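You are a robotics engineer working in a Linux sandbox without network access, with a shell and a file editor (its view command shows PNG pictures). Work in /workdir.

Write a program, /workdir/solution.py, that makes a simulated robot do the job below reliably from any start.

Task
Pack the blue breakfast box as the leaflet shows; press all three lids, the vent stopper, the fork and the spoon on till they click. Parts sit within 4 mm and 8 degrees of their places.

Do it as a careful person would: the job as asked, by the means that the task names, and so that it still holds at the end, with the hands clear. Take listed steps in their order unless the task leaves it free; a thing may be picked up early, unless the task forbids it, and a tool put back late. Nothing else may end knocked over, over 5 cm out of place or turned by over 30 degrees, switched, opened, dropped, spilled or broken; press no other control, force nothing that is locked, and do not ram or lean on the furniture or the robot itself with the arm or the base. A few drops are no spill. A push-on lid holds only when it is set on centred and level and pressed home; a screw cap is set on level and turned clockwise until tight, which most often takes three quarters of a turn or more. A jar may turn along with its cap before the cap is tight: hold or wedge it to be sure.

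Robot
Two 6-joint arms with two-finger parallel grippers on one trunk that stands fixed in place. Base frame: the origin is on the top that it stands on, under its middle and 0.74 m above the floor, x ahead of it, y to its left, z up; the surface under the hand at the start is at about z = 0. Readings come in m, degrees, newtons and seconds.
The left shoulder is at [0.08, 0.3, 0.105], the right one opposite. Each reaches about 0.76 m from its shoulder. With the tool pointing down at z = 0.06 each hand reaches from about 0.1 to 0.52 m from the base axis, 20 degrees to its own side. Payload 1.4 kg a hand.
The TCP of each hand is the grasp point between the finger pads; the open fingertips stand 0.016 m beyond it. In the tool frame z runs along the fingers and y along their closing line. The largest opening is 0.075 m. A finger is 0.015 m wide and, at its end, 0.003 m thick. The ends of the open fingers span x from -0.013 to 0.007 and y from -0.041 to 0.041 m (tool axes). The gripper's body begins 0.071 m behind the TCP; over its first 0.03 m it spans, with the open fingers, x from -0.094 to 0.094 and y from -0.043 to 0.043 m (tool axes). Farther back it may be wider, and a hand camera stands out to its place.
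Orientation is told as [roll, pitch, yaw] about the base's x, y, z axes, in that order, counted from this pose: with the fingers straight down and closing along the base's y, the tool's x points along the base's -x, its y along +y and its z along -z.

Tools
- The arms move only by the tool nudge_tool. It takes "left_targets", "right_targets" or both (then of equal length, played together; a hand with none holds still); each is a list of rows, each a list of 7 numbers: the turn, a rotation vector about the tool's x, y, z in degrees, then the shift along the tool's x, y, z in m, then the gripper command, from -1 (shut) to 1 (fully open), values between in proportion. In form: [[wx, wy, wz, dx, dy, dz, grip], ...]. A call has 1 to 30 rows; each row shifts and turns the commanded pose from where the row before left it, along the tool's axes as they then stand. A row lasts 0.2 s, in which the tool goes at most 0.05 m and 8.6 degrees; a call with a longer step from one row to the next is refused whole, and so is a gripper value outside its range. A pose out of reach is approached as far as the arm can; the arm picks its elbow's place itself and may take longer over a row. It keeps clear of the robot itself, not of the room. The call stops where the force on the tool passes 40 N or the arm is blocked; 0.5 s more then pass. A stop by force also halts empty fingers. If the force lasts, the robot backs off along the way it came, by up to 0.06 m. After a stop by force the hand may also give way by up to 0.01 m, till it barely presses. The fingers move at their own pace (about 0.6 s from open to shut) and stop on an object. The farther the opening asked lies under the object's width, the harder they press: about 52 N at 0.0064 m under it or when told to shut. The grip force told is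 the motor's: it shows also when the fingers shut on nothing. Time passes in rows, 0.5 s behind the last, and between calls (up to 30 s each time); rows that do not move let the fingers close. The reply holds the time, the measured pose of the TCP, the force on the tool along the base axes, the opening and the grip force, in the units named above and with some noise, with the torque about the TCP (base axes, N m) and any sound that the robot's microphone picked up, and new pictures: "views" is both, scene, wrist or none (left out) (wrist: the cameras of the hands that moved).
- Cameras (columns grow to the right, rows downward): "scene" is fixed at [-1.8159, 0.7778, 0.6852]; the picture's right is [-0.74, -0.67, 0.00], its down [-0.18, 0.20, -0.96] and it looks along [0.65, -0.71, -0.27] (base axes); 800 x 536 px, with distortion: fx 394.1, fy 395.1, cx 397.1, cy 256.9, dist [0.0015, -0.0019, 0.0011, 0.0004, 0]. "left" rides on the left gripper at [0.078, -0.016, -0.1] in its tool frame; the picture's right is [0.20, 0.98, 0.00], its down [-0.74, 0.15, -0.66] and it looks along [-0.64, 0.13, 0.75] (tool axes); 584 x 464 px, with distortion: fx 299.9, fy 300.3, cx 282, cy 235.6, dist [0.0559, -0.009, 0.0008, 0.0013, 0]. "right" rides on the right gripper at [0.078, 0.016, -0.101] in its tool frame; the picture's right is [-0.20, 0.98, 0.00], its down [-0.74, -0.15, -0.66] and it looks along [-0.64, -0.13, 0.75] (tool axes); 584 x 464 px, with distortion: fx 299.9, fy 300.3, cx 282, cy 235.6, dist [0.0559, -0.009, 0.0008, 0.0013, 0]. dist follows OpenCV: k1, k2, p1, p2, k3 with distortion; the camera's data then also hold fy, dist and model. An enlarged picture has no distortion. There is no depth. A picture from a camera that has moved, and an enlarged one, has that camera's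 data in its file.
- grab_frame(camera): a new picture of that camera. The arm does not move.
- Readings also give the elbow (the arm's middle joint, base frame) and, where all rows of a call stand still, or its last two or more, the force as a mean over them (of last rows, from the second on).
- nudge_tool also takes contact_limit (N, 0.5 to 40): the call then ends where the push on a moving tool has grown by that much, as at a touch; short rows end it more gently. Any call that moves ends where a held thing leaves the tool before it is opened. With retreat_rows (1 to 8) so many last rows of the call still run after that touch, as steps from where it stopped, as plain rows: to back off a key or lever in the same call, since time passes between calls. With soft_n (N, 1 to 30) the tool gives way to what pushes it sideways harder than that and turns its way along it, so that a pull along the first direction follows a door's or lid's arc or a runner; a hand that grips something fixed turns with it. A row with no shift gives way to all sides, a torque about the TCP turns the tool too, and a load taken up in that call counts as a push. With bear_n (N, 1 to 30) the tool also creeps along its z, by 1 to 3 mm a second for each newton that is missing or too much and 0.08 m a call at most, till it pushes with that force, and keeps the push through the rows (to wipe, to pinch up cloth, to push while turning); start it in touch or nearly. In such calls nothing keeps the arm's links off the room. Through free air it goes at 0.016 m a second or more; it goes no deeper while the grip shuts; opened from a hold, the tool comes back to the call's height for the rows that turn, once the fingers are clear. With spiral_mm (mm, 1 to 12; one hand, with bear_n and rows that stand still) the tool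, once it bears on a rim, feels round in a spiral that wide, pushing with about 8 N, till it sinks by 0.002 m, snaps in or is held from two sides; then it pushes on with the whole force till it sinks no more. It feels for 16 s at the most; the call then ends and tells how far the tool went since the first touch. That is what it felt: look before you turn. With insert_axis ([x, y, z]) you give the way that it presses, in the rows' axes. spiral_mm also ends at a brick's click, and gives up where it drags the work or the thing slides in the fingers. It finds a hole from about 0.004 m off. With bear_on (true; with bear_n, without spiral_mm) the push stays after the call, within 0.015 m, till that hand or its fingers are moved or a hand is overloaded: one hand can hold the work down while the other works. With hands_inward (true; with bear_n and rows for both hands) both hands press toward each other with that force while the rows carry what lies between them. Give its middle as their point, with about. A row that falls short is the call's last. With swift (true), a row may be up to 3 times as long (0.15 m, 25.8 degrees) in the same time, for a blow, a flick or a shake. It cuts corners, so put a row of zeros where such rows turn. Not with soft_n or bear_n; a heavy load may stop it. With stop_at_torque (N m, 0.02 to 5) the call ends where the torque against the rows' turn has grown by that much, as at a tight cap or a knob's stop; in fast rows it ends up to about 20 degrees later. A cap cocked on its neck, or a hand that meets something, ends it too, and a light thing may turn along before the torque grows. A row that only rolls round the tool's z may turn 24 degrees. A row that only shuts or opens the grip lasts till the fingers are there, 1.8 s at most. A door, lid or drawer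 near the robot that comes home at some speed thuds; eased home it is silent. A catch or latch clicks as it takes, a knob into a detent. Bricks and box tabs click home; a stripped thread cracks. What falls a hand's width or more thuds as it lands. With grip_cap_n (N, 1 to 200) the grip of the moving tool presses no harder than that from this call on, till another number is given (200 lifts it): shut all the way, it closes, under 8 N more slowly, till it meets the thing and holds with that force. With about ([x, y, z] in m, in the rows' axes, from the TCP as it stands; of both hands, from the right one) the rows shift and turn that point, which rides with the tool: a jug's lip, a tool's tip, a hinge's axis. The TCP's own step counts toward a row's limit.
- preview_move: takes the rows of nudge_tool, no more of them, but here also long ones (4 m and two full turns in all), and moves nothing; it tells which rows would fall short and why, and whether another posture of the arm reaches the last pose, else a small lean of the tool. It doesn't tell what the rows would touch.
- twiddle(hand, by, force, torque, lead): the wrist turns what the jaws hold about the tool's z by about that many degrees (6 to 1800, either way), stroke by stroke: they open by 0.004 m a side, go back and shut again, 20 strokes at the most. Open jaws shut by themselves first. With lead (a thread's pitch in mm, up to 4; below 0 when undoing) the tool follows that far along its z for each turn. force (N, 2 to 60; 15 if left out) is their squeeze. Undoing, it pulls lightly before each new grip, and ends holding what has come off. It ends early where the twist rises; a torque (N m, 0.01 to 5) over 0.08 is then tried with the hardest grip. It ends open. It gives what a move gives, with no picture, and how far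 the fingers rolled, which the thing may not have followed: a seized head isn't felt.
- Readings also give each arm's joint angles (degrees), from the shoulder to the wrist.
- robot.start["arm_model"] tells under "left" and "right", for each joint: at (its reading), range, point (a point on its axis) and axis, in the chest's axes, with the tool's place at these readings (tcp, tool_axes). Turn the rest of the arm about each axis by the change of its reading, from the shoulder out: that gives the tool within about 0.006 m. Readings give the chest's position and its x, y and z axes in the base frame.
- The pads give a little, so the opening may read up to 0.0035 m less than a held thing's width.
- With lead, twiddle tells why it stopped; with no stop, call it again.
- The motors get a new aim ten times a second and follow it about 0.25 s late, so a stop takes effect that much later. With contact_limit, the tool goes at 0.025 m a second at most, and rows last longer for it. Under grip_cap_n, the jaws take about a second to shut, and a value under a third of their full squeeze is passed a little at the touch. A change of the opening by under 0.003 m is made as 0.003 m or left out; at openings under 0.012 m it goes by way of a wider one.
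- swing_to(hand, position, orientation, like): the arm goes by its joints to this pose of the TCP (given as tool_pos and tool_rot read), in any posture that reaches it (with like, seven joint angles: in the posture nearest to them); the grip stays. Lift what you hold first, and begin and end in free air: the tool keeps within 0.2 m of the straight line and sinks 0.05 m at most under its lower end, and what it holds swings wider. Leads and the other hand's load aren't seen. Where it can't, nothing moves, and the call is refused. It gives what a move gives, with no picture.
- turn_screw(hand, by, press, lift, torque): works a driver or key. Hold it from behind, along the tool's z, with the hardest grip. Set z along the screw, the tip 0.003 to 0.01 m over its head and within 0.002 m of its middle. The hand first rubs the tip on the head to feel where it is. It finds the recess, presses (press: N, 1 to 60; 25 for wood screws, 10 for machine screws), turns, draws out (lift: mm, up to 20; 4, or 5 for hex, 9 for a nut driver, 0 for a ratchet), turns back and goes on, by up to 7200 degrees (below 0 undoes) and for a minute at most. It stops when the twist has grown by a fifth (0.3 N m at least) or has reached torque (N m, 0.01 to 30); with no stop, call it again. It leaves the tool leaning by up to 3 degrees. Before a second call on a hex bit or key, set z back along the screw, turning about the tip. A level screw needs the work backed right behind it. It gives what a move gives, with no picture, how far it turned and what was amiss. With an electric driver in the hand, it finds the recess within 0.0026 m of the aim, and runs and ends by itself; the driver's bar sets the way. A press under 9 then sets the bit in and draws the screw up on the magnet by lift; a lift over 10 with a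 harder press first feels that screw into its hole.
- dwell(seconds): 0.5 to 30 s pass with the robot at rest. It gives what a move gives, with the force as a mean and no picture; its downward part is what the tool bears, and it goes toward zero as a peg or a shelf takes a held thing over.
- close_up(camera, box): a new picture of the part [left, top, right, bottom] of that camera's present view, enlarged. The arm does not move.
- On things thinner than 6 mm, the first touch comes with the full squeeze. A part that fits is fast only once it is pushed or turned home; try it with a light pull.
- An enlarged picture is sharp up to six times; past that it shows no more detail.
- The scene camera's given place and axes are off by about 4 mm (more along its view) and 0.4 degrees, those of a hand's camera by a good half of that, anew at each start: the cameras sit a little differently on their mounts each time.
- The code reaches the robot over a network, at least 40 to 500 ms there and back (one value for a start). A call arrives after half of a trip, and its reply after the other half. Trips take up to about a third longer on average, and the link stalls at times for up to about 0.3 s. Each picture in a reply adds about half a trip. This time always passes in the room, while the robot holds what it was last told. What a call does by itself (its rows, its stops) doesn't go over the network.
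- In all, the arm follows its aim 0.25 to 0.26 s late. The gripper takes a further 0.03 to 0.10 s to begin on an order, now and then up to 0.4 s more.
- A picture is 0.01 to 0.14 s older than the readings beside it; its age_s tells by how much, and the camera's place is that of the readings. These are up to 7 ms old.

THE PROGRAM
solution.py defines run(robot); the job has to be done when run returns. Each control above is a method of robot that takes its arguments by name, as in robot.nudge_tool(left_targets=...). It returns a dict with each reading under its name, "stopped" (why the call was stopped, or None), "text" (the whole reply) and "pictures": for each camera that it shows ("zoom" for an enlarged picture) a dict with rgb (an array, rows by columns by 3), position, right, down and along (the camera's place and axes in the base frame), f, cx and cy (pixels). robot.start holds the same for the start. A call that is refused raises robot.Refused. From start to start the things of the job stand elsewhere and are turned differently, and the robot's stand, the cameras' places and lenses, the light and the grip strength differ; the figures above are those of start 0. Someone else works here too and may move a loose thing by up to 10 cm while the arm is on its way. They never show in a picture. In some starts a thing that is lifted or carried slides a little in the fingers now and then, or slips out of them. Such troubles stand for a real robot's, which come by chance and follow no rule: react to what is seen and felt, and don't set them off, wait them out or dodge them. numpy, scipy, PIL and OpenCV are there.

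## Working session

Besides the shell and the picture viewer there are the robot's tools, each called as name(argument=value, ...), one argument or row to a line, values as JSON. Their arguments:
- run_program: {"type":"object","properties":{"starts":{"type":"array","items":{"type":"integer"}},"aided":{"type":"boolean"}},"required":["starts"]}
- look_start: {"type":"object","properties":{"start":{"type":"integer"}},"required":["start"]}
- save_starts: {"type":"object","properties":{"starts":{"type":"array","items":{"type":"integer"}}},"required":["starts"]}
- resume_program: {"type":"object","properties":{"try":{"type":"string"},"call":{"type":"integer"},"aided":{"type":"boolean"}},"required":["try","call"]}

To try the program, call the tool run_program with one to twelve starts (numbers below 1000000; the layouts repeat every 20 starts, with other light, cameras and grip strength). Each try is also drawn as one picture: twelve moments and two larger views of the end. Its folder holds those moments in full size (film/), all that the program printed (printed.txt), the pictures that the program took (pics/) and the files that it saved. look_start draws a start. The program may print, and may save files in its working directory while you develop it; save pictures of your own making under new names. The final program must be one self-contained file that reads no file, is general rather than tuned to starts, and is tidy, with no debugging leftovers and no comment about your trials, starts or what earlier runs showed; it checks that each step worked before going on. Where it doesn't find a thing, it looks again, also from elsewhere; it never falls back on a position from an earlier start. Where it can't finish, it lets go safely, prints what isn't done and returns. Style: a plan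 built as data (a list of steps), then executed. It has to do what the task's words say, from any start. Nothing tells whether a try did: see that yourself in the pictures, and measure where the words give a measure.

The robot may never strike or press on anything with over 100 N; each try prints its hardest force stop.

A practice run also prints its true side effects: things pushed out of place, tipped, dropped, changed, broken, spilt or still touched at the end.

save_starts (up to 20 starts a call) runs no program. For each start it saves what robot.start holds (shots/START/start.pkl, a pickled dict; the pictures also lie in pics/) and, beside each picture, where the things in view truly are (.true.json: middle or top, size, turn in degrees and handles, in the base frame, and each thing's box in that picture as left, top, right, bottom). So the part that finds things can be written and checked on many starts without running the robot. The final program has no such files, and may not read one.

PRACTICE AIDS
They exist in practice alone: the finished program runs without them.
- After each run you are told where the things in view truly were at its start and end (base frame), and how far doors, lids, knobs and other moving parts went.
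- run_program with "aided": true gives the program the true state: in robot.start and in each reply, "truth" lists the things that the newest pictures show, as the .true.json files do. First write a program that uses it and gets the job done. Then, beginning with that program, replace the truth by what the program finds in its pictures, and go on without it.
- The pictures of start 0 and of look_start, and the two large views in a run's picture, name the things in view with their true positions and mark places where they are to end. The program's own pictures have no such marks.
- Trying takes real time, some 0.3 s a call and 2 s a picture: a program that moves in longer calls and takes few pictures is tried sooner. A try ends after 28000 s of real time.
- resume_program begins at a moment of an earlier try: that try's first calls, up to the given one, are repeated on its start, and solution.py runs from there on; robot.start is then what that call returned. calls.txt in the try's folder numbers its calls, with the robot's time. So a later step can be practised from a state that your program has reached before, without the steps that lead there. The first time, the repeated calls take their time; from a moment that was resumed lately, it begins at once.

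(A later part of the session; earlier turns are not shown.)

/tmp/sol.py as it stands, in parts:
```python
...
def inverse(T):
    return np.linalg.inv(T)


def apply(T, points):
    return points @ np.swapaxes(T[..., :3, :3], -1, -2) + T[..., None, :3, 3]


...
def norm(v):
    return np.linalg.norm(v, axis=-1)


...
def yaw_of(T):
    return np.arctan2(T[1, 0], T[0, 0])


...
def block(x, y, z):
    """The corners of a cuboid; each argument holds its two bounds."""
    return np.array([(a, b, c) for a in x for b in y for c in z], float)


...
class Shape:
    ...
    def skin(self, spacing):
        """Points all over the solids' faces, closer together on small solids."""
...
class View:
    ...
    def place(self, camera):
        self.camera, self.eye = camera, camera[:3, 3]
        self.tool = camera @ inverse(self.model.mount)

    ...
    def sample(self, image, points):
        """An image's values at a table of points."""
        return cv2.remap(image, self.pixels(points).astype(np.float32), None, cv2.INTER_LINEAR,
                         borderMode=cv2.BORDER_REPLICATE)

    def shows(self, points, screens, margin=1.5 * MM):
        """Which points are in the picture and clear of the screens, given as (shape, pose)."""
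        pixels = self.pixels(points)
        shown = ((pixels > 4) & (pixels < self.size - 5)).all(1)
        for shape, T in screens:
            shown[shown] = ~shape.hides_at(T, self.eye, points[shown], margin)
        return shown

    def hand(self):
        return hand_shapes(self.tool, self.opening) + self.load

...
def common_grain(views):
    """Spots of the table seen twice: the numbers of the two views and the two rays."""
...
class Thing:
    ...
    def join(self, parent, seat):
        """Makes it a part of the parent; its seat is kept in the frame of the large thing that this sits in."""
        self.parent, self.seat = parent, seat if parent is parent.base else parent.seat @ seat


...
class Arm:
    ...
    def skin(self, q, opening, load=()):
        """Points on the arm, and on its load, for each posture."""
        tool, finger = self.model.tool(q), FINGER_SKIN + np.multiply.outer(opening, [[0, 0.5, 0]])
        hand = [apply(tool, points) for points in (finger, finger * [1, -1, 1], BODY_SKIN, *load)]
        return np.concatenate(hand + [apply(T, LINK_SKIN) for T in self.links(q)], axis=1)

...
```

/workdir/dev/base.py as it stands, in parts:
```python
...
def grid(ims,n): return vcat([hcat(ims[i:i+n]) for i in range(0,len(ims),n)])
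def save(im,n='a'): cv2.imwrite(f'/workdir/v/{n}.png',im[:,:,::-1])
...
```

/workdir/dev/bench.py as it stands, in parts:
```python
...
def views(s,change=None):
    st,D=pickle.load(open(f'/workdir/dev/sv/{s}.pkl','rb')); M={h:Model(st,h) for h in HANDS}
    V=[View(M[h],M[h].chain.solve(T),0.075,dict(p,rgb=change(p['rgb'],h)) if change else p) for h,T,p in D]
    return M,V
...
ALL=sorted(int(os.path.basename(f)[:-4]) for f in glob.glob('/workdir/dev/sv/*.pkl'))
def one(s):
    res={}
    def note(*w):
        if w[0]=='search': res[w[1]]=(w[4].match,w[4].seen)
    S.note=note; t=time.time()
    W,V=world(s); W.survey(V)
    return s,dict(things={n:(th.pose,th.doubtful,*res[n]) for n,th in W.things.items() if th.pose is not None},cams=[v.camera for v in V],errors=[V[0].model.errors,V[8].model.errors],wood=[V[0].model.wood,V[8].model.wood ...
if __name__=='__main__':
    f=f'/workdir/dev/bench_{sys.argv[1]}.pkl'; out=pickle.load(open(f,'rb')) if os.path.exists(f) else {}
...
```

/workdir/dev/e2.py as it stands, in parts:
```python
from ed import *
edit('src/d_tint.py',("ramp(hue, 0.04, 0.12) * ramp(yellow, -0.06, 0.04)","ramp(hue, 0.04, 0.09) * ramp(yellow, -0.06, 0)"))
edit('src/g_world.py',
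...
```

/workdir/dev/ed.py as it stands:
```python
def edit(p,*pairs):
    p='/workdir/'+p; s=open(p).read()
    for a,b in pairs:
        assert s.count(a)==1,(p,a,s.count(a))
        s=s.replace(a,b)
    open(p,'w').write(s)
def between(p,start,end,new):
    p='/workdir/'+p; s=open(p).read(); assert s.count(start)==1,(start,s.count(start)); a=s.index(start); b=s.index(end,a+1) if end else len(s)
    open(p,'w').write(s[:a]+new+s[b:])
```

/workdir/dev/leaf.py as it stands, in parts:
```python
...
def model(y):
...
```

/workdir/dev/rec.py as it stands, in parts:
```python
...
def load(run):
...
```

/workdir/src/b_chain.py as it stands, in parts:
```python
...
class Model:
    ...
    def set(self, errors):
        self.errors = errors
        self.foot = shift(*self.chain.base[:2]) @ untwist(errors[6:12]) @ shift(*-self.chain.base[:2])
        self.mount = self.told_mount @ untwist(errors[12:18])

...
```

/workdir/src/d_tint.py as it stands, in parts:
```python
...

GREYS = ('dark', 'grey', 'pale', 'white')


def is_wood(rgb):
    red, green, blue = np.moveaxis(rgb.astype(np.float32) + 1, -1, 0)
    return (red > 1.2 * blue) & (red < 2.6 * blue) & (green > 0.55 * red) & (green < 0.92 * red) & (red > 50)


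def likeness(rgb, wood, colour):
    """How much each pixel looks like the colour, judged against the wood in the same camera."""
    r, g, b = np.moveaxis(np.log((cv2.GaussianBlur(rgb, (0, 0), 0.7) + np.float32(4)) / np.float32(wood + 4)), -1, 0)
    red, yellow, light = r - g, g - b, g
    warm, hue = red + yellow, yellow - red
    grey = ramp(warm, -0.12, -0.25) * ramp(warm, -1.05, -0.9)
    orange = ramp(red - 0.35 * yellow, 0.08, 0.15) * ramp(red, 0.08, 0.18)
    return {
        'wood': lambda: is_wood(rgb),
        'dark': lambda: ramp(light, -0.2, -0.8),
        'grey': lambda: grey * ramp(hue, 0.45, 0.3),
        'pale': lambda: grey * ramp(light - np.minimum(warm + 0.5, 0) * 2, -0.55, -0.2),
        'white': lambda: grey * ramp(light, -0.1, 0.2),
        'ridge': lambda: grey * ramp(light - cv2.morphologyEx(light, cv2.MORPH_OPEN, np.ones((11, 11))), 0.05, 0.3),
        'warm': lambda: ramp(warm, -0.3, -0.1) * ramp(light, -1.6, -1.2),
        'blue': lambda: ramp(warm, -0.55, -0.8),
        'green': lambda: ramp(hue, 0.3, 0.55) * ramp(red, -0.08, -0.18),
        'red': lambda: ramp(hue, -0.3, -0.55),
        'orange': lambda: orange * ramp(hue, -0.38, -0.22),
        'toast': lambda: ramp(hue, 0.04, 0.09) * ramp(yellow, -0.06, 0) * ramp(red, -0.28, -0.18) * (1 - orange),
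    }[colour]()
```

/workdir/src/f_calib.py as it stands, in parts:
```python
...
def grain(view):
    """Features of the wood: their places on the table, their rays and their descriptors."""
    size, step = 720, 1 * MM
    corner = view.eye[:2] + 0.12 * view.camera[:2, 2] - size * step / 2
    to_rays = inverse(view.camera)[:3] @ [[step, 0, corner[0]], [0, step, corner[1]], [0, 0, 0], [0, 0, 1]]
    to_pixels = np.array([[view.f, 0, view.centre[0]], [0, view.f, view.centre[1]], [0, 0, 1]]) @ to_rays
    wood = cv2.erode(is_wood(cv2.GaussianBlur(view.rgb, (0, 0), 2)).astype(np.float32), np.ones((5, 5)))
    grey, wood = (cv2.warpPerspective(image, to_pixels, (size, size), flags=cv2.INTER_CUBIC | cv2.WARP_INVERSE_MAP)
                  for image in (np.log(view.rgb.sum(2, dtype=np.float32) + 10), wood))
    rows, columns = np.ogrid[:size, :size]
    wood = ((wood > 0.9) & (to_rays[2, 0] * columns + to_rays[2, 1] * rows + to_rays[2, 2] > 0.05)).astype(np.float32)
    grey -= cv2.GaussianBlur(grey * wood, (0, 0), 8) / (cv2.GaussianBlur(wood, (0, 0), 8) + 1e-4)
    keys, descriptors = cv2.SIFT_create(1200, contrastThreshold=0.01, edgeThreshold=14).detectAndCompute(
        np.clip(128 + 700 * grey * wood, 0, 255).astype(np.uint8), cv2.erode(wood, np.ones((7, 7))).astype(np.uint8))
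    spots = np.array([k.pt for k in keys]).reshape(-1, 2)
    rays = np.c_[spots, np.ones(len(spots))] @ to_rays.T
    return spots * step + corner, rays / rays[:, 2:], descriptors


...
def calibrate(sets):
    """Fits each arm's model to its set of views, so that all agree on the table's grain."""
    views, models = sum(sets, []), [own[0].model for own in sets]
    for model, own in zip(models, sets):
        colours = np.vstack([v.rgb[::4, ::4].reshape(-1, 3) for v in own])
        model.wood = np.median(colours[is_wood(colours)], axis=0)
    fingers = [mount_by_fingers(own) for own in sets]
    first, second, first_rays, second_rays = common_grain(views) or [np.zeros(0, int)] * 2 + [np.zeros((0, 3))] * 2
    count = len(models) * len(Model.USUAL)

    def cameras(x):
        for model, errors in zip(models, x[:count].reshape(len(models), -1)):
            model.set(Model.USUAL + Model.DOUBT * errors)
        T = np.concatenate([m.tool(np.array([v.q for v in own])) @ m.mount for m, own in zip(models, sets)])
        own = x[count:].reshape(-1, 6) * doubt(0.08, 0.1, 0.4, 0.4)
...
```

```bash
cd /workdir; cat > dev/col2.py <<'EOF'
from bench import *
B=pickle.load(open('/workdir/dev/bench_old.pkl','rb')); out={}
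for s,r in B.items():
    M,V=views(s)
    for m,e,w in zip(M.values(),r['errors'],r['wood']): m.set(e); m.wood=w
    items=[(n,KINDS[k].shape,r['things'][n][0],c) for n,k,c in THINGS if n in r['things'] and k not in('board',)]
    for v,c in zip(V,r['cams']):
        v.place(c)
        for n,sh,T,col in items:
            if col not in('toast','orange','red') or r['things'][n][2]<0.6: continue
            P=apply(T,sh.middle+(sh.skin(3*MM)-sh.middle)*0.55) if n not in('fork','spoon') else apply(T,block(np.arange(-60,15,2),(-2,0,2),[9])*MM)
            P=P[v.shows(P,v.hand()+[(s2,T2) for n2,s2,T2,_ in items if n2!=n],4*MM)]
            if len(P)<5 or norm(v.eye-P[0])>0.4: continue
            x=v.sample(v.rgb,P[None,::1+len(P)//60])[0]
            out.setdefault(col,[]).append(np.c_[x,np.tile(v.model.wood,(len(x),1))])
print(len(B))
for k,x in out.items():
    x=np.vstack(x); l=np.log((x[:,:3]+4)/(x[:,3:]+4)); red=l[:,0]-l[:,1]; y=l[:,1]-l[:,2]
    for lo,hi in((-1,-0.3),(-0.3,0),(0,0.2),(0.2,0.4),(0.4,1)):
        m=(l[:,1]>lo)&(l[:,1]<hi)&(x[:,0]<250)
        if m.sum()>50: print(k,lo,hi,m.sum(),'red',np.percentile(red[m],[2,10,50,90,98]),'yellow',np.percentile(y[m],[2,10,50,90,98]))
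    m=x[:,0]>=250
    if m.any(): print(k,'clipped',m.sum(),'red',np.percentile(red[m],[2,10,50,90,98]),'yellow',np.percentile(y[m],[2,10,50,90,98]),'light',np.percentile(l[m,1],[2,50,98]))
EOF
sleep 420; ./py col2.py
```

```text
48
red -1 -0.3 6214 red [0.46 0.58 0.79 0.92 0.95] yellow [-0.22 -0.17 -0.09  0.07  0.18]
red -0.3 0 387 red [0.09 0.23 0.4  0.54 0.8 ] yellow [-0.29 -0.25 -0.2  -0.16 -0.06]
red 0 0.2 75 red [0.01 0.02 0.06 0.32 0.34] yellow [-0.26 -0.26 -0.25 -0.21 -0.2 ]
red clipped 77 red [0.52 0.53 0.88 0.9  0.93] yellow [-0.17 -0.17 -0.06 -0.01  0.05] light [-0.53 -0.5  -0.14]
toast -1 -0.3 453 red [0.04 0.08 0.18 0.25 0.29] yellow [0.18 0.22 0.42 0.57 0.68]
toast -0.3 0 3866 red [-0.02  0.02  0.07  0.15  0.22] yellow [0.09 0.17 0.26 0.4  0.51]
toast 0 0.2 5158 red [-0.04 -0.02  0.04  0.09  0.15] yellow [0.05 0.09 0.21 0.32 0.42]
toast 0.2 0.4 1975 red [-0.05 -0.03  0.03  0.08  0.12] yellow [0.03 0.06 0.19 0.31 0.38]
toast 0.4 1 208 red [-0.07 -0.04  0.02  0.08  0.1 ] yellow [0.02 0.06 0.16 0.29 0.33]
toast clipped 149 red [-0.17 -0.13 -0.03  0.04  0.08] yellow [0.01 0.04 0.14 0.23 0.3 ] light [0.29 0.43 0.63]
orange -1 -0.3 4343 red [0.35 0.37 0.39 0.42 0.46] yellow [0.31 0.43 0.51 0.58 0.65]
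orange -0.3 0 10155 red [0.29 0.33 0.37 0.4  0.42] yellow [0.24 0.33 0.49 0.58 0.66]
orange 0 0.2 972 red [0.21 0.24 0.31 0.35 0.36] yellow [0.08 0.15 0.35 0.57 0.62]
orange clipped 598 red [0.03 0.18 0.27 0.43 0.45] yellow [0.11 0.22 0.44 0.73 0.77] light [-0.05  0.02  0.44]
```

```bash
cd /workdir; cp -r src src_bak_143; ./py - <<'EOF'
from ed import *
between('src/d_tint.py',"GREYS = (","    warm, hue =",'''GREYS = ('dark', 'grey', 'pale', 'white')
WOOD_OVER_HAND = np.array([3.0, 2.45, 1.87])
RED_BY_YELLOW = np.array([(-0.3, -0.23), (0, 0), (0.25, 0.03), (0.35, 0.3), (0.8, 0.45)]).T


def wood_colour(pictures):
    """The wood's colour in one camera, whose white balance shows on the grey hand at the pictures' lower edge."""
    hand = np.mean([rgb[-40:, 200:-200] for rgb in pictures], axis=(0, 1, 2))
    colours = np.vstack([rgb[::4, ::4] for rgb in pictures])
    return np.median(colours[likeness(colours, hand * WOOD_OVER_HAND, 'wood')], axis=0)


def likeness(rgb, wood, colour):
    """How much each pixel looks like the colour, judged against the wood in the same camera.

    Where the red is burnt out, it is told from the other two colours.
    """
    rgb = cv2.GaussianBlur(rgb, (0, 0), 0.7)
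    r, g, b = np.moveaxis(np.log((rgb + np.float32(4)) / np.float32(wood + 4)), -1, 0)
    red, yellow, light, burnt = r - g, g - b, g, rgb[..., 0] > 245
    red[burnt] = np.maximum(red[burnt], np.interp(yellow[burnt], *RED_BY_YELLOW))
''')
edit('src/d_tint.py',("'wood': lambda: is_wood(rgb),","'wood': lambda: (warm > -0.28) & (warm < 0.48) & (red > -0.13) & (red < 0.38) & (light > -1.1),"))
edit('src/f_calib.py',("""    wood = cv2.erode(is_wood(cv2.GaussianBlur(view.rgb, (0, 0), 2)).astype(np.float32), np.ones((5, 5)))
""","""    wood = likeness(cv2.GaussianBlur(view.rgb, (0, 0), 2), view.model.wood, 'wood').astype(np.float32)
    wood = cv2.erode(wood, np.ones((5, 5)))
"""),("""        colours = np.vstack([v.rgb[::4, ::4].reshape(-1, 3) for v in own])
        model.wood = np.median(colours[is_wood(colours)], axis=0)
""","""        model.wood = wood_colour([view.rgb for view in own])
"""))
EOF
cat src/d_tint.py; grep -n "is_wood" src/*.py; cat > dev/bshow.py <<'EOF'
from bench import *
def show(r):
    return ' '.join(f"{n.replace(' ','')[:6]}{n[-3:] if n.endswith('lid') else ''}:{v[2]:.2f}" for n,v in r['things'].items())+f" bare {r['bare']:.0f} clutter {r['clutter']:.0f}"
if __name__=='__main__':
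  for s in map(int,sys.argv[1:]):
    s,r=one(s); print(s,np.round(r['wood']).tolist(),show(r),'missing',[n for n,_,_ in THINGS if n not in r['things']],[ (r['things'][n][0][:3,3]*1000).round() for n in('fork','spoon') if n in r['things']])
EOF
./py bshow.py 263 261 314
```

```text
# ------------------------------------------------------------------- colours

GREYS = ('dark', 'grey', 'pale', 'white')
WOOD_OVER_HAND = np.array([3.0, 2.45, 1.87])
RED_BY_YELLOW = np.array([(-0.3, -0.23), (0, 0), (0.25, 0.03), (0.35, 0.3), (0.8, 0.45)]).T


def wood_colour(pictures):
    """The wood's colour in one camera, whose white balance shows on the grey hand at the pictures' lower edge."""
    hand = np.mean([rgb[-40:, 200:-200] for rgb in pictures], axis=(0, 1, 2))
    colours = np.vstack([rgb[::4, ::4] for rgb in pictures])
    return np.median(colours[likeness(colours, hand * WOOD_OVER_HAND, 'wood')], axis=0)


def likeness(rgb, wood, colour):
    """How much each pixel looks like the colour, judged against the wood in the same camera.

    Where the red is burnt out, it is told from the other two colours.
    """
    rgb = cv2.GaussianBlur(rgb, (0, 0), 0.7)
    r, g, b = np.moveaxis(np.log((rgb + np.float32(4)) / np.float32(wood + 4)), -1, 0)
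    red, yellow, light, burnt = r - g, g - b, g, rgb[..., 0] > 245
    red[burnt] = np.maximum(red[burnt], np.interp(yellow[burnt], *RED_BY_YELLOW))
    warm, hue = red + yellow, yellow - red
    grey = ramp(warm, -0.12, -0.25) * ramp(warm, -1.05, -0.9)
    orange = ramp(red - 0.35 * yellow, 0.08, 0.15) * ramp(red, 0.08, 0.18)
    return {
        'wood': lambda: (warm > -0.28) & (warm < 0.48) & (red > -0.13) & (red < 0.38) & (light > -1.1),
        'dark': lambda: ramp(light, -0.2, -0.8),
        'grey': lambda: grey * ramp(hue, 0.45, 0.3),
        'pale': lambda: grey * ramp(light - np.minimum(warm + 0.5, 0) * 2, -0.55, -0.2),
        'white': lambda: grey * ramp(light, -0.1, 0.2),
        'ridge': lambda: grey * ramp(light - cv2.morphologyEx(light, cv2.MORPH_OPEN, np.ones((11, 11))), 0.05, 0.3),
        'warm': lambda: ramp(warm, -0.3, -0.1) * ramp(light, -1.6, -1.2),
        'blue': lambda: ramp(warm, -0.55, -0.8),
        'green': lambda: ramp(hue, 0.3, 0.55) * ramp(red, -0.08, -0.18),
        'red': lambda: ramp(hue, -0.3, -0.55),
        'orange': lambda: orange * ramp(hue, -0.38, -0.22),
        'toast': lambda: ramp(hue, 0.04, 0.09) * ramp(yellow, -0.06, 0) * ramp(red, -0.28, -0.18) * (1 - orange),
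    }[colour]()
263 [[151.0, 124.0, 96.0], [235.0, 189.0, 147.0]] leafle:0.75 oneboa:0.99 otherb:0.81 box:0.95 boxlidlid:0.98 longdi:0.89 shortd:0.78 firsts:0.74 second:0.64 redpot:0.92 redpotlid:0.98 greenp:0.51 greenplid:0.95 stoppe:0.58 fork:0.68 spoon:0.64 bare 55480 clutter 18513 missing [] [array([ 178., -263.,   18.]), array([ 238., -261.,   18.])]
261 [[169.0, 144.0, 117.0], [173.0, 161.0, 140.0]] leafle:0.72 oneboa:0.89 otherb:0.95 box:1.00 boxlidlid:0.95 longdi:0.86 shortd:0.82 firsts:0.96 second:0.59 redpot:0.92 redpotlid:0.96 greenp:0.45 greenplid:0.96 stoppe:0.98 fork:0.94 spoon:0.97 bare 63979 clutter 12436 missing [] [array([ 224., -206.,   18.]), array([ 284., -206.,   18.])]
314 [[201.0, 166.0, 124.0], [222.0, 162.0, 116.0]] leafle:0.75 oneboa:0.66 otherb:0.89 box:0.91 boxlidlid:0.91 longdi:0.74 shortd:0.70 firsts:0.84 second:0.89 redpot:0.97 redpotlid:0.90 greenp:0.99 greenplid:0.92 stoppe:0.48 fork:0.65 spoon:0.74 bare 57605 clutter 14379 missing [] [array([ 174., -258.,   18.]), array([ 234., -257.,   18.])]
```

```bash
cd /workdir; for f in runs/*/log.txt; do r=$(basename $(dirname $f)); grep -A1 "setback the hand is empty" $f | grep " find " | sed -E "s/.* find //; s/^/${r#*start} /"; done | sort -u | cut -d' ' -f2- | sort | uniq -c; echo; for f in runs/*/log.txt; do r=$(basename $(dirname $f)); grep "setback the .* is not where it was" $f | sed -E "s/.*setback the (.*) is not.*/\1/; s/^/${r#*start} /"; done | sort -u | cut -d' ' -f2- | sort | uniq -c; ./py - <<'EOF'
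import pickle; print(len(pickle.load(open('bench_old.pkl','rb'))))
EOF
cat /tmp/bench_old.log | tail -3
```

```text
      1 box
      3 box lid
     10 first sandwich
      1 fork
      4 green pot
      2 green pot lid
      1 red pot
     12 second sandwich

      3 box
      4 box lid
      4 first sandwich
      5 green pot
      7 green pot lid
      1 long divider
     12 red pot
      5 red pot lid
      2 second sandwich
      2 stopper
60
```

```bash
cd /workdir; sleep 570; ./py - <<'EOF'
import pickle; print(len(pickle.load(open('bench_old.pkl','rb'))))
EOF
```

```text
126
```

```bash
cd /workdir; sleep 30; pgrep -f "bench.py old"; (./py bench.py new > /tmp/bench_new.log 2>&1 &); cat > dev/bcmp.py <<'EOF'
from bench import *
A=pickle.load(open(f'/workdir/dev/bench_{sys.argv[1]}.pkl','rb')); ref=pickle.load(open('/workdir/dev/bench_old.pkl','rb'))
def mid(r,n):
    k=next(k for m,k,c in THINGS if m==n); return apply(r['things'][n][0],KINDS[k].shape.middle)[0]
def refs(layout,n):
    names=[n] if 'sandwich' not in n and 'board' not in n else [m for m,k,c in THINGS if k==n.split()[1]]
    return np.array([mid(r,m) for s,r in ref.items() if s%20==layout for m in names if m in r['things']])
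bad=0; ms={}
for s in sorted(A):
    r=A[s]; out=[]
    for n,k,c in THINGS:
        if n not in r['things']: out.append(f'{n} MISSING'); continue
        d=np.sort(norm(refs(s%20,n)-mid(r,n))); d=d[min(len(d)-1,1)]
        ms.setdefault(n,[]).append(r['things'][n][2])
        if d>(0.04 if k in('leaflet','board') else 0.022): out.append(f"{n} off {d*1000:.0f} m{r['things'][n][2]:.2f}")
        elif k in('fork','spoon') and abs(yaw_of(r['things'][n][0])/DEG+90)>20 or k=='box' and abs(yaw_of(r['things'][n][0])/DEG+90)>40: out.append(f'{n} turned')
        elif r['things'][n][2]<0.4: out.append(f"{n} m{r['things'][n][2]:.2f}")
    if out: print(s,'; '.join(out)); bad+=1
print(len(A),'starts',bad,'with remarks')
print(' '.join(f'{n}:{np.mean(m):.2f}/{np.percentile(m,5):.2f}' for n,m in ms.items()))
print('bare',np.percentile([r['bare'] for r in A.values()],[0,5,50,95,100]),'clutter',np.percentile([r['clutter'] for r in A.values()],[0,5,50,95,100]))
EOF
./py bcmp.py old
```

```text
46 short divider m0.38
86 long divider m0.37
106 stopper m0.36
219 stopper m0.34
257 leaflet off 90 m0.34
263 fork m0.37; spoon MISSING
129 starts 6 with remarks
leaflet:0.78/0.69 one board:0.89/0.68 other board:0.79/0.64 box:0.98/0.94 box lid:0.90/0.77 long divider:0.78/0.60 short divider:0.74/0.59 first sandwich:0.88/0.73 second sandwich:0.82/0.54 red pot:0.94/0.89 red pot lid:0.92/0.85 green pot:0.90/0.46 green pot lid:0.93/0.84 stopper:0.90/0.66 fork:0.92/0.74 spoon:0.94/0.84
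bare [29935.  48635.  62929.  68786.6 77626. ] clutter [ 4902.   8289.  11908.  18717.2 24653. ]
```

```bash
cd /workdir; sleep 575
```

```text
(no output)
```

```bash
cd /workdir; sleep 500; ./py bcmp.py new; cat /tmp/bench_new.log | tail -3
```

```text
46 short divider m0.39
58 one board m0.39; fork off 59 m0.29; spoon off 61 m0.37
73 long divider off 22 m0.57; red pot lid m0.36
106 stopper m0.40
201 second sandwich m0.40
213 green pot lid m0.36
129 starts 6 with remarks
leaflet:0.79/0.71 one board:0.89/0.68 other board:0.80/0.64 box:0.98/0.95 box lid:0.90/0.77 long divider:0.79/0.61 short divider:0.75/0.60 first sandwich:0.88/0.66 second sandwich:0.82/0.59 red pot:0.94/0.89 red pot lid:0.92/0.79 green pot:0.89/0.47 green pot lid:0.93/0.79 stopper:0.90/0.71 fork:0.92/0.73 spoon:0.94/0.86
bare [49702.  50923.2 63966.  67417.6 67897. ] clutter [ 7758.   8286.8 11228.  15633.  18544. ]
```

```bash
cd /workdir; sed -n 1,117p src/b_chain.py | grep -n -A32 "^class Model"; cat > dev/calq.py <<'EOF'
from bench import *
np.set_printoptions(precision=1,suppress=True,linewidth=220)
O=pickle.load(open('/workdir/dev/bench_old.pkl','rb')); N=pickle.load(open('/workdir/dev/bench_new.pkl','rb'))
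d=[]
for s in ALL:
    d.append((max(norm(apply(b@inverse(a),(a[:3,3]-a[:3,2]*a[2,3]/a[2,2])[None])[0]-(a[:3,3]-a[:3,2]*a[2,3]/a[2,2])) for a,b in zip(O[s]['cams'],N[s]['cams']))*1000,s))
print([(s,round(x,1)) for x,s in sorted(d)[::-1][:16]],np.median([x for x,s in d]))
def resid(cams,first,second,r1,r2):
    T=np.array(cams); ways=np.einsum('nij,nj->ni',T[first,:3,:3],r1); spots=T[first,:3,3]-ways*T[first,2,3:]/ways[:,2:]
    seen=np.einsum('nji,nj->ni',T[second,:3,:3],spots-T[second,:3,3]); return norm((seen/seen[:,2:]-r2)[:,:2])/0.0015,spots
for s in map(int,sys.argv[1:]):
    M,V=views(s)
    for m,w in zip(M.values(),N[s]['wood']): m.wood=w
    f,g,r1,r2=S.common_grain(V); eo,sp=resid(O[s]['cams'],f,g,r1,r2); en,_=resid(N[s]['cams'],f,g,r1,r2)
    print(s,' '.join(f'{i}-{j}:{m.sum()}:{np.median(eo[m]):.1f}/{np.median(en[m]):.1f}' for i,j in sorted(set(zip(f,g))) for m in [(f==i)&(g==j)]))
EOF
./py calq.py 58 73 213 201
```

```text
73:class Model:
74-    """Where a hand and its camera truly are, given the joint readings.
75-
76-    The errors are: joint offsets, the arm's foot, the camera's mount, and the
77-    give and the play of the joints that carry weight.
78-    """
79-    USUAL = np.r_[np.zeros(6), 0, -0.9 * DEG, 0, 7 * MM, 0, -5 * MM,
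80-                  np.zeros(6), np.array([4, -4, 20, 40, 21, 7]) * DEG / 100]
81-    DOUBT = np.r_[np.array([1, 0.6, 0.8, 3, 2.5, 2.5, 0.25, 0.4, 0.01]) * DEG, np.array([5, 4, 3]) * MM,
82-                  [0.2 * DEG] * 3, np.array([1.8, 1.8, 3.5]) * MM, np.array([2, 5, 20, 20, 7, 5]) * DEG / 100]
83-
84-    def __init__(self, start, hand):
85-        self.chain = Chain(start, hand)
86-        self.told_mount = inverse(read_pose(start, hand)) @ camera_pose(start['pictures'][hand])
87-        self.set(self.USUAL)
88-
89-    def set(self, errors):
90-        self.errors = errors
91-        self.foot = shift(*self.chain.base[:2]) @ untwist(errors[6:12]) @ shift(*-self.chain.base[:2])
92-        self.mount = self.told_mount @ untwist(errors[12:18])
93-
94-    def slack(self, q):
95-        loads = self.chain.loads(q)
96-        slack = np.zeros(np.shape(q)) + self.errors[:6]
97-        slack[..., 1:5] += loads * self.errors[18:22]
98-        slack[..., [1, 4]] += np.tanh(10 * loads[..., [0, 3]]) * self.errors[22:]
99-        return slack
100-
101-    def tool(self, q):
102-        return self.foot @ self.chain.forward(q + self.slack(q))
103-
104-    def joints(self, T):
105-        """The readings at which the tool truly has the pose T."""
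[(261, np.float64(13.1)), (58, np.float64(10.7)), (64, np.float64(9.3)), (135, np.float64(6.6)), (86, np.float64(6.1)), (106, np.float64(6.0)), (73, np.float64(5.1)), (213, np.float64(4.7)), (46, np.float64(4.5)), (354, np.float64(3.9)), (60, np.float64(3.9)), (13, np.float64(3.2)), (406, np.float64(2.4)), (26, np.float64(2.4)), (144, np.float64(2.4)), (260, np.float64(2.3))] 1.0745095591732954
58 0-1:33:0.8/0.8 0-2:29:1.0/1.1 0-6:34:0.6/0.6 0-7:34:0.7/0.6 1-2:35:0.9/0.9 1-6:29:0.7/0.7 1-7:39:0.7/0.7 2-5:16:63.6/62.6 2-6:33:0.5/0.6 2-7:37:0.9/0.8 3-4:36:0.7/0.7 3-5:31:0.6/0.7 3-6:27:0.8/0.8 3-11:17:1.2/1.4 3-12:39:1.0/1.0 3-13:36:1.5/1.0 4-5:36:0.9/0.9 4-6:30:0.9/1.0 4-11:38:1.0/1.0 4-12:32:1.1/1.3 4-13:28:1.4/1.4 4-14:19:1.1/1.1 5-6:26:1.1/0.9 5-11:23:1.0/1.0 5-12:35:0.8/0.7 5-13:24:1.6/1.4 5-14:30:1.1/1.1 6-7:39:0.7/0.7 6-13:17:2.1/1.1 8-9:25:1.0/1.3 9-15:25:1.4/1.1 10-13:31:110.2/85.6 11-12:32:1.1/1.1 12-13:25:1.1/1.3 12-14:16:1.7/1.3
73 0-1:23:1.5/1.2 0-2:28:2.7/3.2 0-6:39:2.0/3.3 0-7:23:2.8/4.4 1-2:16:16.6/2.5 1-6:16:47.2/37.0 1-7:40:1.2/1.0 2-4:22:44.8/41.4 2-6:34:1.9/1.7 3-4:28:0.8/0.9 3-5:27:1.0/1.2 3-6:27:1.6/2.3 3-11:24:1.4/1.4 3-12:24:1.1/1.3 3-13:34:1.0/0.9 4-5:37:1.2/1.3 4-6:18:50.1/46.8 4-11:39:1.0/0.9 4-12:33:1.1/1.0 4-13:37:1.1/1.2 5-6:24:0.9/1.3 5-11:21:0.6/0.5 5-12:36:1.4/1.5 5-13:23:1.1/1.1 6-12:16:1.3/1.4 6-13:27:1.0/1.3 8-9:21:1.2/1.2 8-10:26:1.7/1.6 8-14:21:0.9/0.8 8-15:33:1.2/1.3 9-10:32:1.7/1.6 9-15:33:1.2/1.0 10-14:27:0.7/0.7 10-15:19:1.8/1.4 11-12:31:1.2/1.2 11-13:37:0.8/0.9 12-13:39:1.5/1.3
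213 0-1:33:2.6/1.5 0-2:20:3.9/4.3 0-6:22:20.4/14.4 0-7:16:8.1/2.7 1-7:38:1.1/1.1 2-3:20:1.4/3.8 2-4:17:49.1/46.2 2-5:20:1.6/1.8 2-6:23:17.6/11.9 3-4:40:1.1/1.0 3-5:25:0.9/0.9 3-6:33:1.5/1.2 3-11:19:1.0/0.8 3-12:37:1.0/1.0 3-13:38:1.0/1.0 4-5:25:1.1/1.0 4-6:21:1.5/1.8 4-11:25:1.0/0.8 4-12:33:1.3/1.1 4-13:23:1.0/1.0 5-6:20:1.2/1.1 5-11:21:1.1/0.9 5-12:29:1.3/1.3 5-13:35:0.9/0.9 5-14:16:1.2/1.0 6-12:18:1.0/0.9 6-13:21:1.0/0.9 8-9:38:1.0/1.0 8-10:32:1.1/0.9 8-14:36:0.9/0.7 8-15:24:0.9/0.9 9-10:23:1.4/1.3 9-14:24:0.7/0.7 9-15:34:1.1/1.0 10-14:33:0.5/0.5 10-15:21:0.9/0.8 11-12:35:1.5/1.3 11-13:25:0.9/0.9 12-13:38:1.1/0.9
201 0-1:21:1.2/1.2 0-7:23:1.2/1.2 1-6:16:1.1/1.0 1-7:33:1.4/1.1 3-4:26:1.5/1.3 3-5:38:1.2/1.1 3-6:20:1.7/1.4 3-11:19:1.1/1.1 3-12:29:1.1/1.0 3-13:24:1.1/1.2 4-5:23:0.9/0.8 4-11:25:0.9/0.9 4-12:35:1.2/1.3 4-13:23:0.9/0.9 5-6:25:2.0/2.0 5-11:29:0.9/1.0 5-12:31:1.3/1.2 5-13:29:1.2/1.1 6-13:39:1.3/1.0 8-9:34:0.6/0.6 8-10:24:0.5/0.5 8-14:36:0.3/0.3 8-15:28:0.6/0.6 9-10:30:1.2/1.1 9-14:29:0.4/0.4 9-15:39:0.5/0.4 10-14:37:0.6/0.5 10-15:33:0.5/0.5 11-12:31:0.7/0.8 11-13:30:0.5/0.5 11-14:38:0.9/0.9 12-13:33:0.9/0.8 12-14:25:1.0/1.0 13-14:33:0.8/0.8 14-15:20:0.7/0.7
```

```bash
cd /workdir; ./py - <<'EOF'
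from bench import *
N=pickle.load(open('/workdir/dev/bench_new.pkl','rb')); ims=[]
for s,prs in ((58,[(2,5),(10,13)]),(73,[(2,4),(1,2)]),(213,[(0,6),(2,6)])):
    M,V=views(s)
    for m,w in zip(M.values(),N[s]['wood']): m.wood=w
    f,g,r1,r2=S.common_grain(V)
    for i,j in prs:
        m=(f==i)&(g==j)
        for v,r in((V[i],r1),(V[j],r2)):
            im=v.rgb.copy()
            for p in r[m][:,:2]*v.f+v.centre: cv2.circle(im,(int(p[0]),int(p[1])),4,(0,0,255),-1)
            ims.append(cv2.resize(im,(365,290),interpolation=cv2.INTER_AREA))
save(grid(ims,4))
EOF
```

```text
(no output)
```

View /workdir/v/a.png

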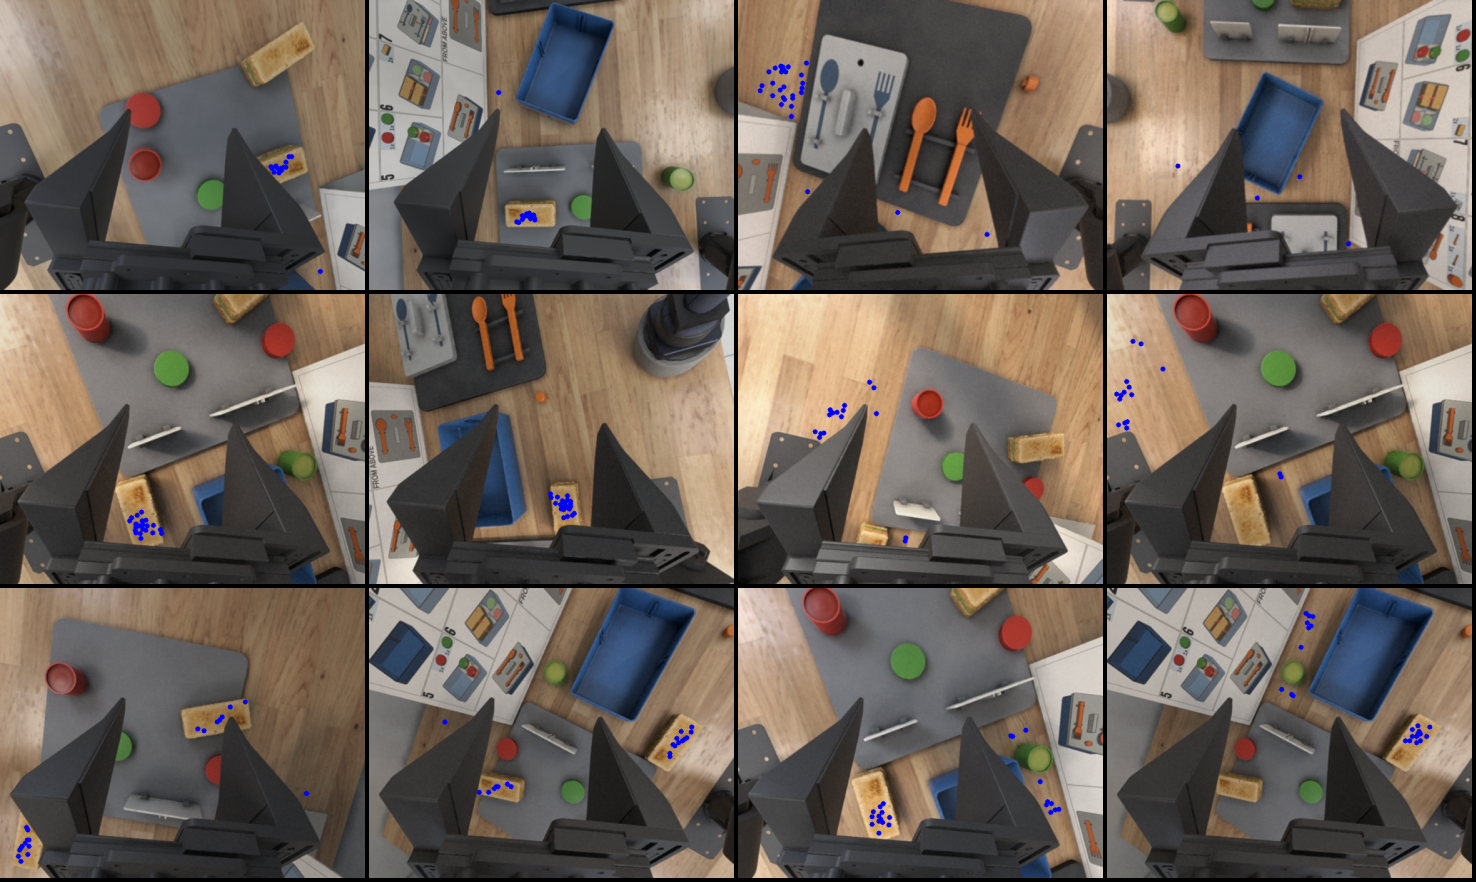

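```bash
cd /workdir; cat src/f_calib.py; cat src/d_tint.py
```

```text
# --------------------------------------------------------------- calibration

def grain(view):
    """Features of the wood: their places on the table, their rays and their descriptors."""
    size, step = 720, 1 * MM
    corner = view.eye[:2] + 0.12 * view.camera[:2, 2] - size * step / 2
    to_rays = inverse(view.camera)[:3] @ [[step, 0, corner[0]], [0, step, corner[1]], [0, 0, 0], [0, 0, 1]]
    to_pixels = np.array([[view.f, 0, view.centre[0]], [0, view.f, view.centre[1]], [0, 0, 1]]) @ to_rays
    wood = likeness(cv2.GaussianBlur(view.rgb, (0, 0), 2), view.model.wood, 'wood').astype(np.float32)
    wood = cv2.erode(wood, np.ones((5, 5)))
    grey, wood = (cv2.warpPerspective(image, to_pixels, (size, size), flags=cv2.INTER_CUBIC | cv2.WARP_INVERSE_MAP)
                  for image in (np.log(view.rgb.sum(2, dtype=np.float32) + 10), wood))
    rows, columns = np.ogrid[:size, :size]
    wood = ((wood > 0.9) & (to_rays[2, 0] * columns + to_rays[2, 1] * rows + to_rays[2, 2] > 0.05)).astype(np.float32)
    grey -= cv2.GaussianBlur(grey * wood, (0, 0), 8) / (cv2.GaussianBlur(wood, (0, 0), 8) + 1e-4)
    keys, descriptors = cv2.SIFT_create(1200, contrastThreshold=0.01, edgeThreshold=14).detectAndCompute(
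        np.clip(128 + 700 * grey * wood, 0, 255).astype(np.uint8), cv2.erode(wood, np.ones((7, 7))).astype(np.uint8))
    spots = np.array([k.pt for k in keys]).reshape(-1, 2)
    rays = np.c_[spots, np.ones(len(spots))] @ to_rays.T
    return spots * step + corner, rays / rays[:, 2:], descriptors


def common_grain(views):
    """Spots of the table seen twice: the numbers of the two views and the two rays."""
    features, matcher, pairs = [grain(view) for view in views], cv2.BFMatcher(), []
    for (i, first), (j, second) in combinations(enumerate(features), 2):
        near = cdist(first[0], second[0]) < 0.08
        if near.sum() < 100:
            continue
        best = matcher.knnMatch(first[2], second[2], k=2, mask=near.astype(np.uint8))
        both = np.array([(m[0].queryIdx, m[0].trainIdx) for m in best
                         if len(m) == 2 and m[0].distance < 0.8 * m[1].distance])
        if len(both) >= 16:
            agree = cv2.findHomography(first[0][both[:, 0]], second[0][both[:, 1]], cv2.RANSAC, 1.2 * MM)[1]
            both = both[agree.ravel() > 0]
        if len(both) >= 16:
            pairs += [(i, j, first[1][a], second[1][b]) for a, b in both[::1 + len(both) // 40]]
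    return [np.array(column) for column in zip(*pairs)]


def mount_by_fingers(views):
    """The mount's error as the open fingertips show it, and the root of its weight."""
    view = copy(views[0])
    view.rgb, view.masks = np.mean([v.rgb for v in views], axis=0).astype(np.uint8), {}
    tips = Guess(FINGERTIPS, 'dark', view.tool, Model.DOUBT[12:18], view.camera)
    fit([view], [tips], reach=7 * MM, hand=False)
    mount = inverse(tips.pose) @ view.camera
    weight = np.linalg.inv(tips.covariance) - np.diag(tips.doubt ** -2 * 0.999)
    return twist(inverse(view.model.told_mount) @ mount), np.linalg.cholesky(weight).T * (tips.match > 0.3)


def calibrate(sets):
    """Fits each arm's model to its set of views, so that all agree on the table's grain."""
    views, models = sum(sets, []), [own[0].model for own in sets]
    for model, own in zip(models, sets):
        model.wood = wood_colour([view.rgb for view in own])
    fingers = [mount_by_fingers(own) for own in sets]
    first, second, first_rays, second_rays = common_grain(views) or [np.zeros(0, int)] * 2 + [np.zeros((0, 3))] * 2
    count = len(models) * len(Model.USUAL)

    def cameras(x):
        for model, errors in zip(models, x[:count].reshape(len(models), -1)):
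            model.set(Model.USUAL + Model.DOUBT * errors)
        T = np.concatenate([m.tool(np.array([v.q for v in own])) @ m.mount for m, own in zip(models, sets)])
        own = x[count:].reshape(-1, 6) * doubt(0.08, 0.1, 0.4, 0.4)
        T[:, :3, :3] = Rotation.from_rotvec(own[:, :3]).as_matrix() @ T[:, :3, :3]
        T[:, :3, 3] += own[:, 3:]
        return T

    def misses(x):
        T = cameras(x)
        ways = np.einsum('nij,nj->ni', T[first, :3, :3], first_rays)
        spots = T[first, :3, 3] - ways * T[first, 2, 3:] / ways[:, 2:]
        seen = np.einsum('nji,nj->ni', T[second, :3, :3], spots - T[second, :3, 3])
        miss = (seen / seen[:, 2:] - second_rays)[:, :2].ravel() / 0.0015
        mounts = [root @ (m.errors[12:18] - mount) for m, (mount, root) in zip(models, fingers)]
        return np.concatenate([miss / (1 + miss ** 2 / 4) ** 0.33, x, *mounts])

    x = least_squares(misses, np.zeros(count + 6 * len(views)), max_nfev=30, ftol=1e-4).x
    for view, camera in zip(views, cameras(x)):
        view.place(camera)
        view.calibrated = True


# ------------------------------------------------------------------- colours

GREYS = ('dark', 'grey', 'pale', 'white')
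WOOD_OVER_HAND = np.array([3.0, 2.45, 1.87])
RED_BY_YELLOW = np.array([(-0.3, -0.23), (0, 0), (0.25, 0.03), (0.35, 0.3), (0.8, 0.45)]).T


def wood_colour(pictures):
    """The wood's colour in one camera, whose white balance shows on the grey hand at the pictures' lower edge."""
    hand = np.mean([rgb[-40:, 200:-200] for rgb in pictures], axis=(0, 1, 2))
    colours = np.vstack([rgb[::4, ::4] for rgb in pictures])
    return np.median(colours[likeness(colours, hand * WOOD_OVER_HAND, 'wood')], axis=0)


def likeness(rgb, wood, colour):
    """How much each pixel looks like the colour, judged against the wood in the same camera.

    Where the red is burnt out, it is told from the other two colours.
    """
    rgb = cv2.GaussianBlur(rgb, (0, 0), 0.7)
    r, g, b = np.moveaxis(np.log((rgb + np.float32(4)) / np.float32(wood + 4)), -1, 0)
    red, yellow, light, burnt = r - g, g - b, g, rgb[..., 0] > 245
    red[burnt] = np.maximum(red[burnt], np.interp(yellow[burnt], *RED_BY_YELLOW))
    warm, hue = red + yellow, yellow - red
    grey = ramp(warm, -0.12, -0.25) * ramp(warm, -1.05, -0.9)
    orange = ramp(red - 0.35 * yellow, 0.08, 0.15) * ramp(red, 0.08, 0.18)
    return {
        'wood': lambda: (warm > -0.28) & (warm < 0.48) & (red > -0.13) & (red < 0.38) & (light > -1.1),
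        'dark': lambda: ramp(light, -0.2, -0.8),
        'grey': lambda: grey * ramp(hue, 0.45, 0.3),
        'pale': lambda: grey * ramp(light - np.minimum(warm + 0.5, 0) * 2, -0.55, -0.2),
        'white': lambda: grey * ramp(light, -0.1, 0.2),
        'ridge': lambda: grey * ramp(light - cv2.morphologyEx(light, cv2.MORPH_OPEN, np.ones((11, 11))), 0.05, 0.3),
        'warm': lambda: ramp(warm, -0.3, -0.1) * ramp(light, -1.6, -1.2),
        'blue': lambda: ramp(warm, -0.55, -0.8),
        'green': lambda: ramp(hue, 0.3, 0.55) * ramp(red, -0.08, -0.18),
        'red': lambda: ramp(hue, -0.3, -0.55),
        'orange': lambda: orange * ramp(hue, -0.38, -0.22),
        'toast': lambda: ramp(hue, 0.04, 0.09) * ramp(yellow, -0.06, 0) * ramp(red, -0.28, -0.18) * (1 - orange),
    }[colour]()
```

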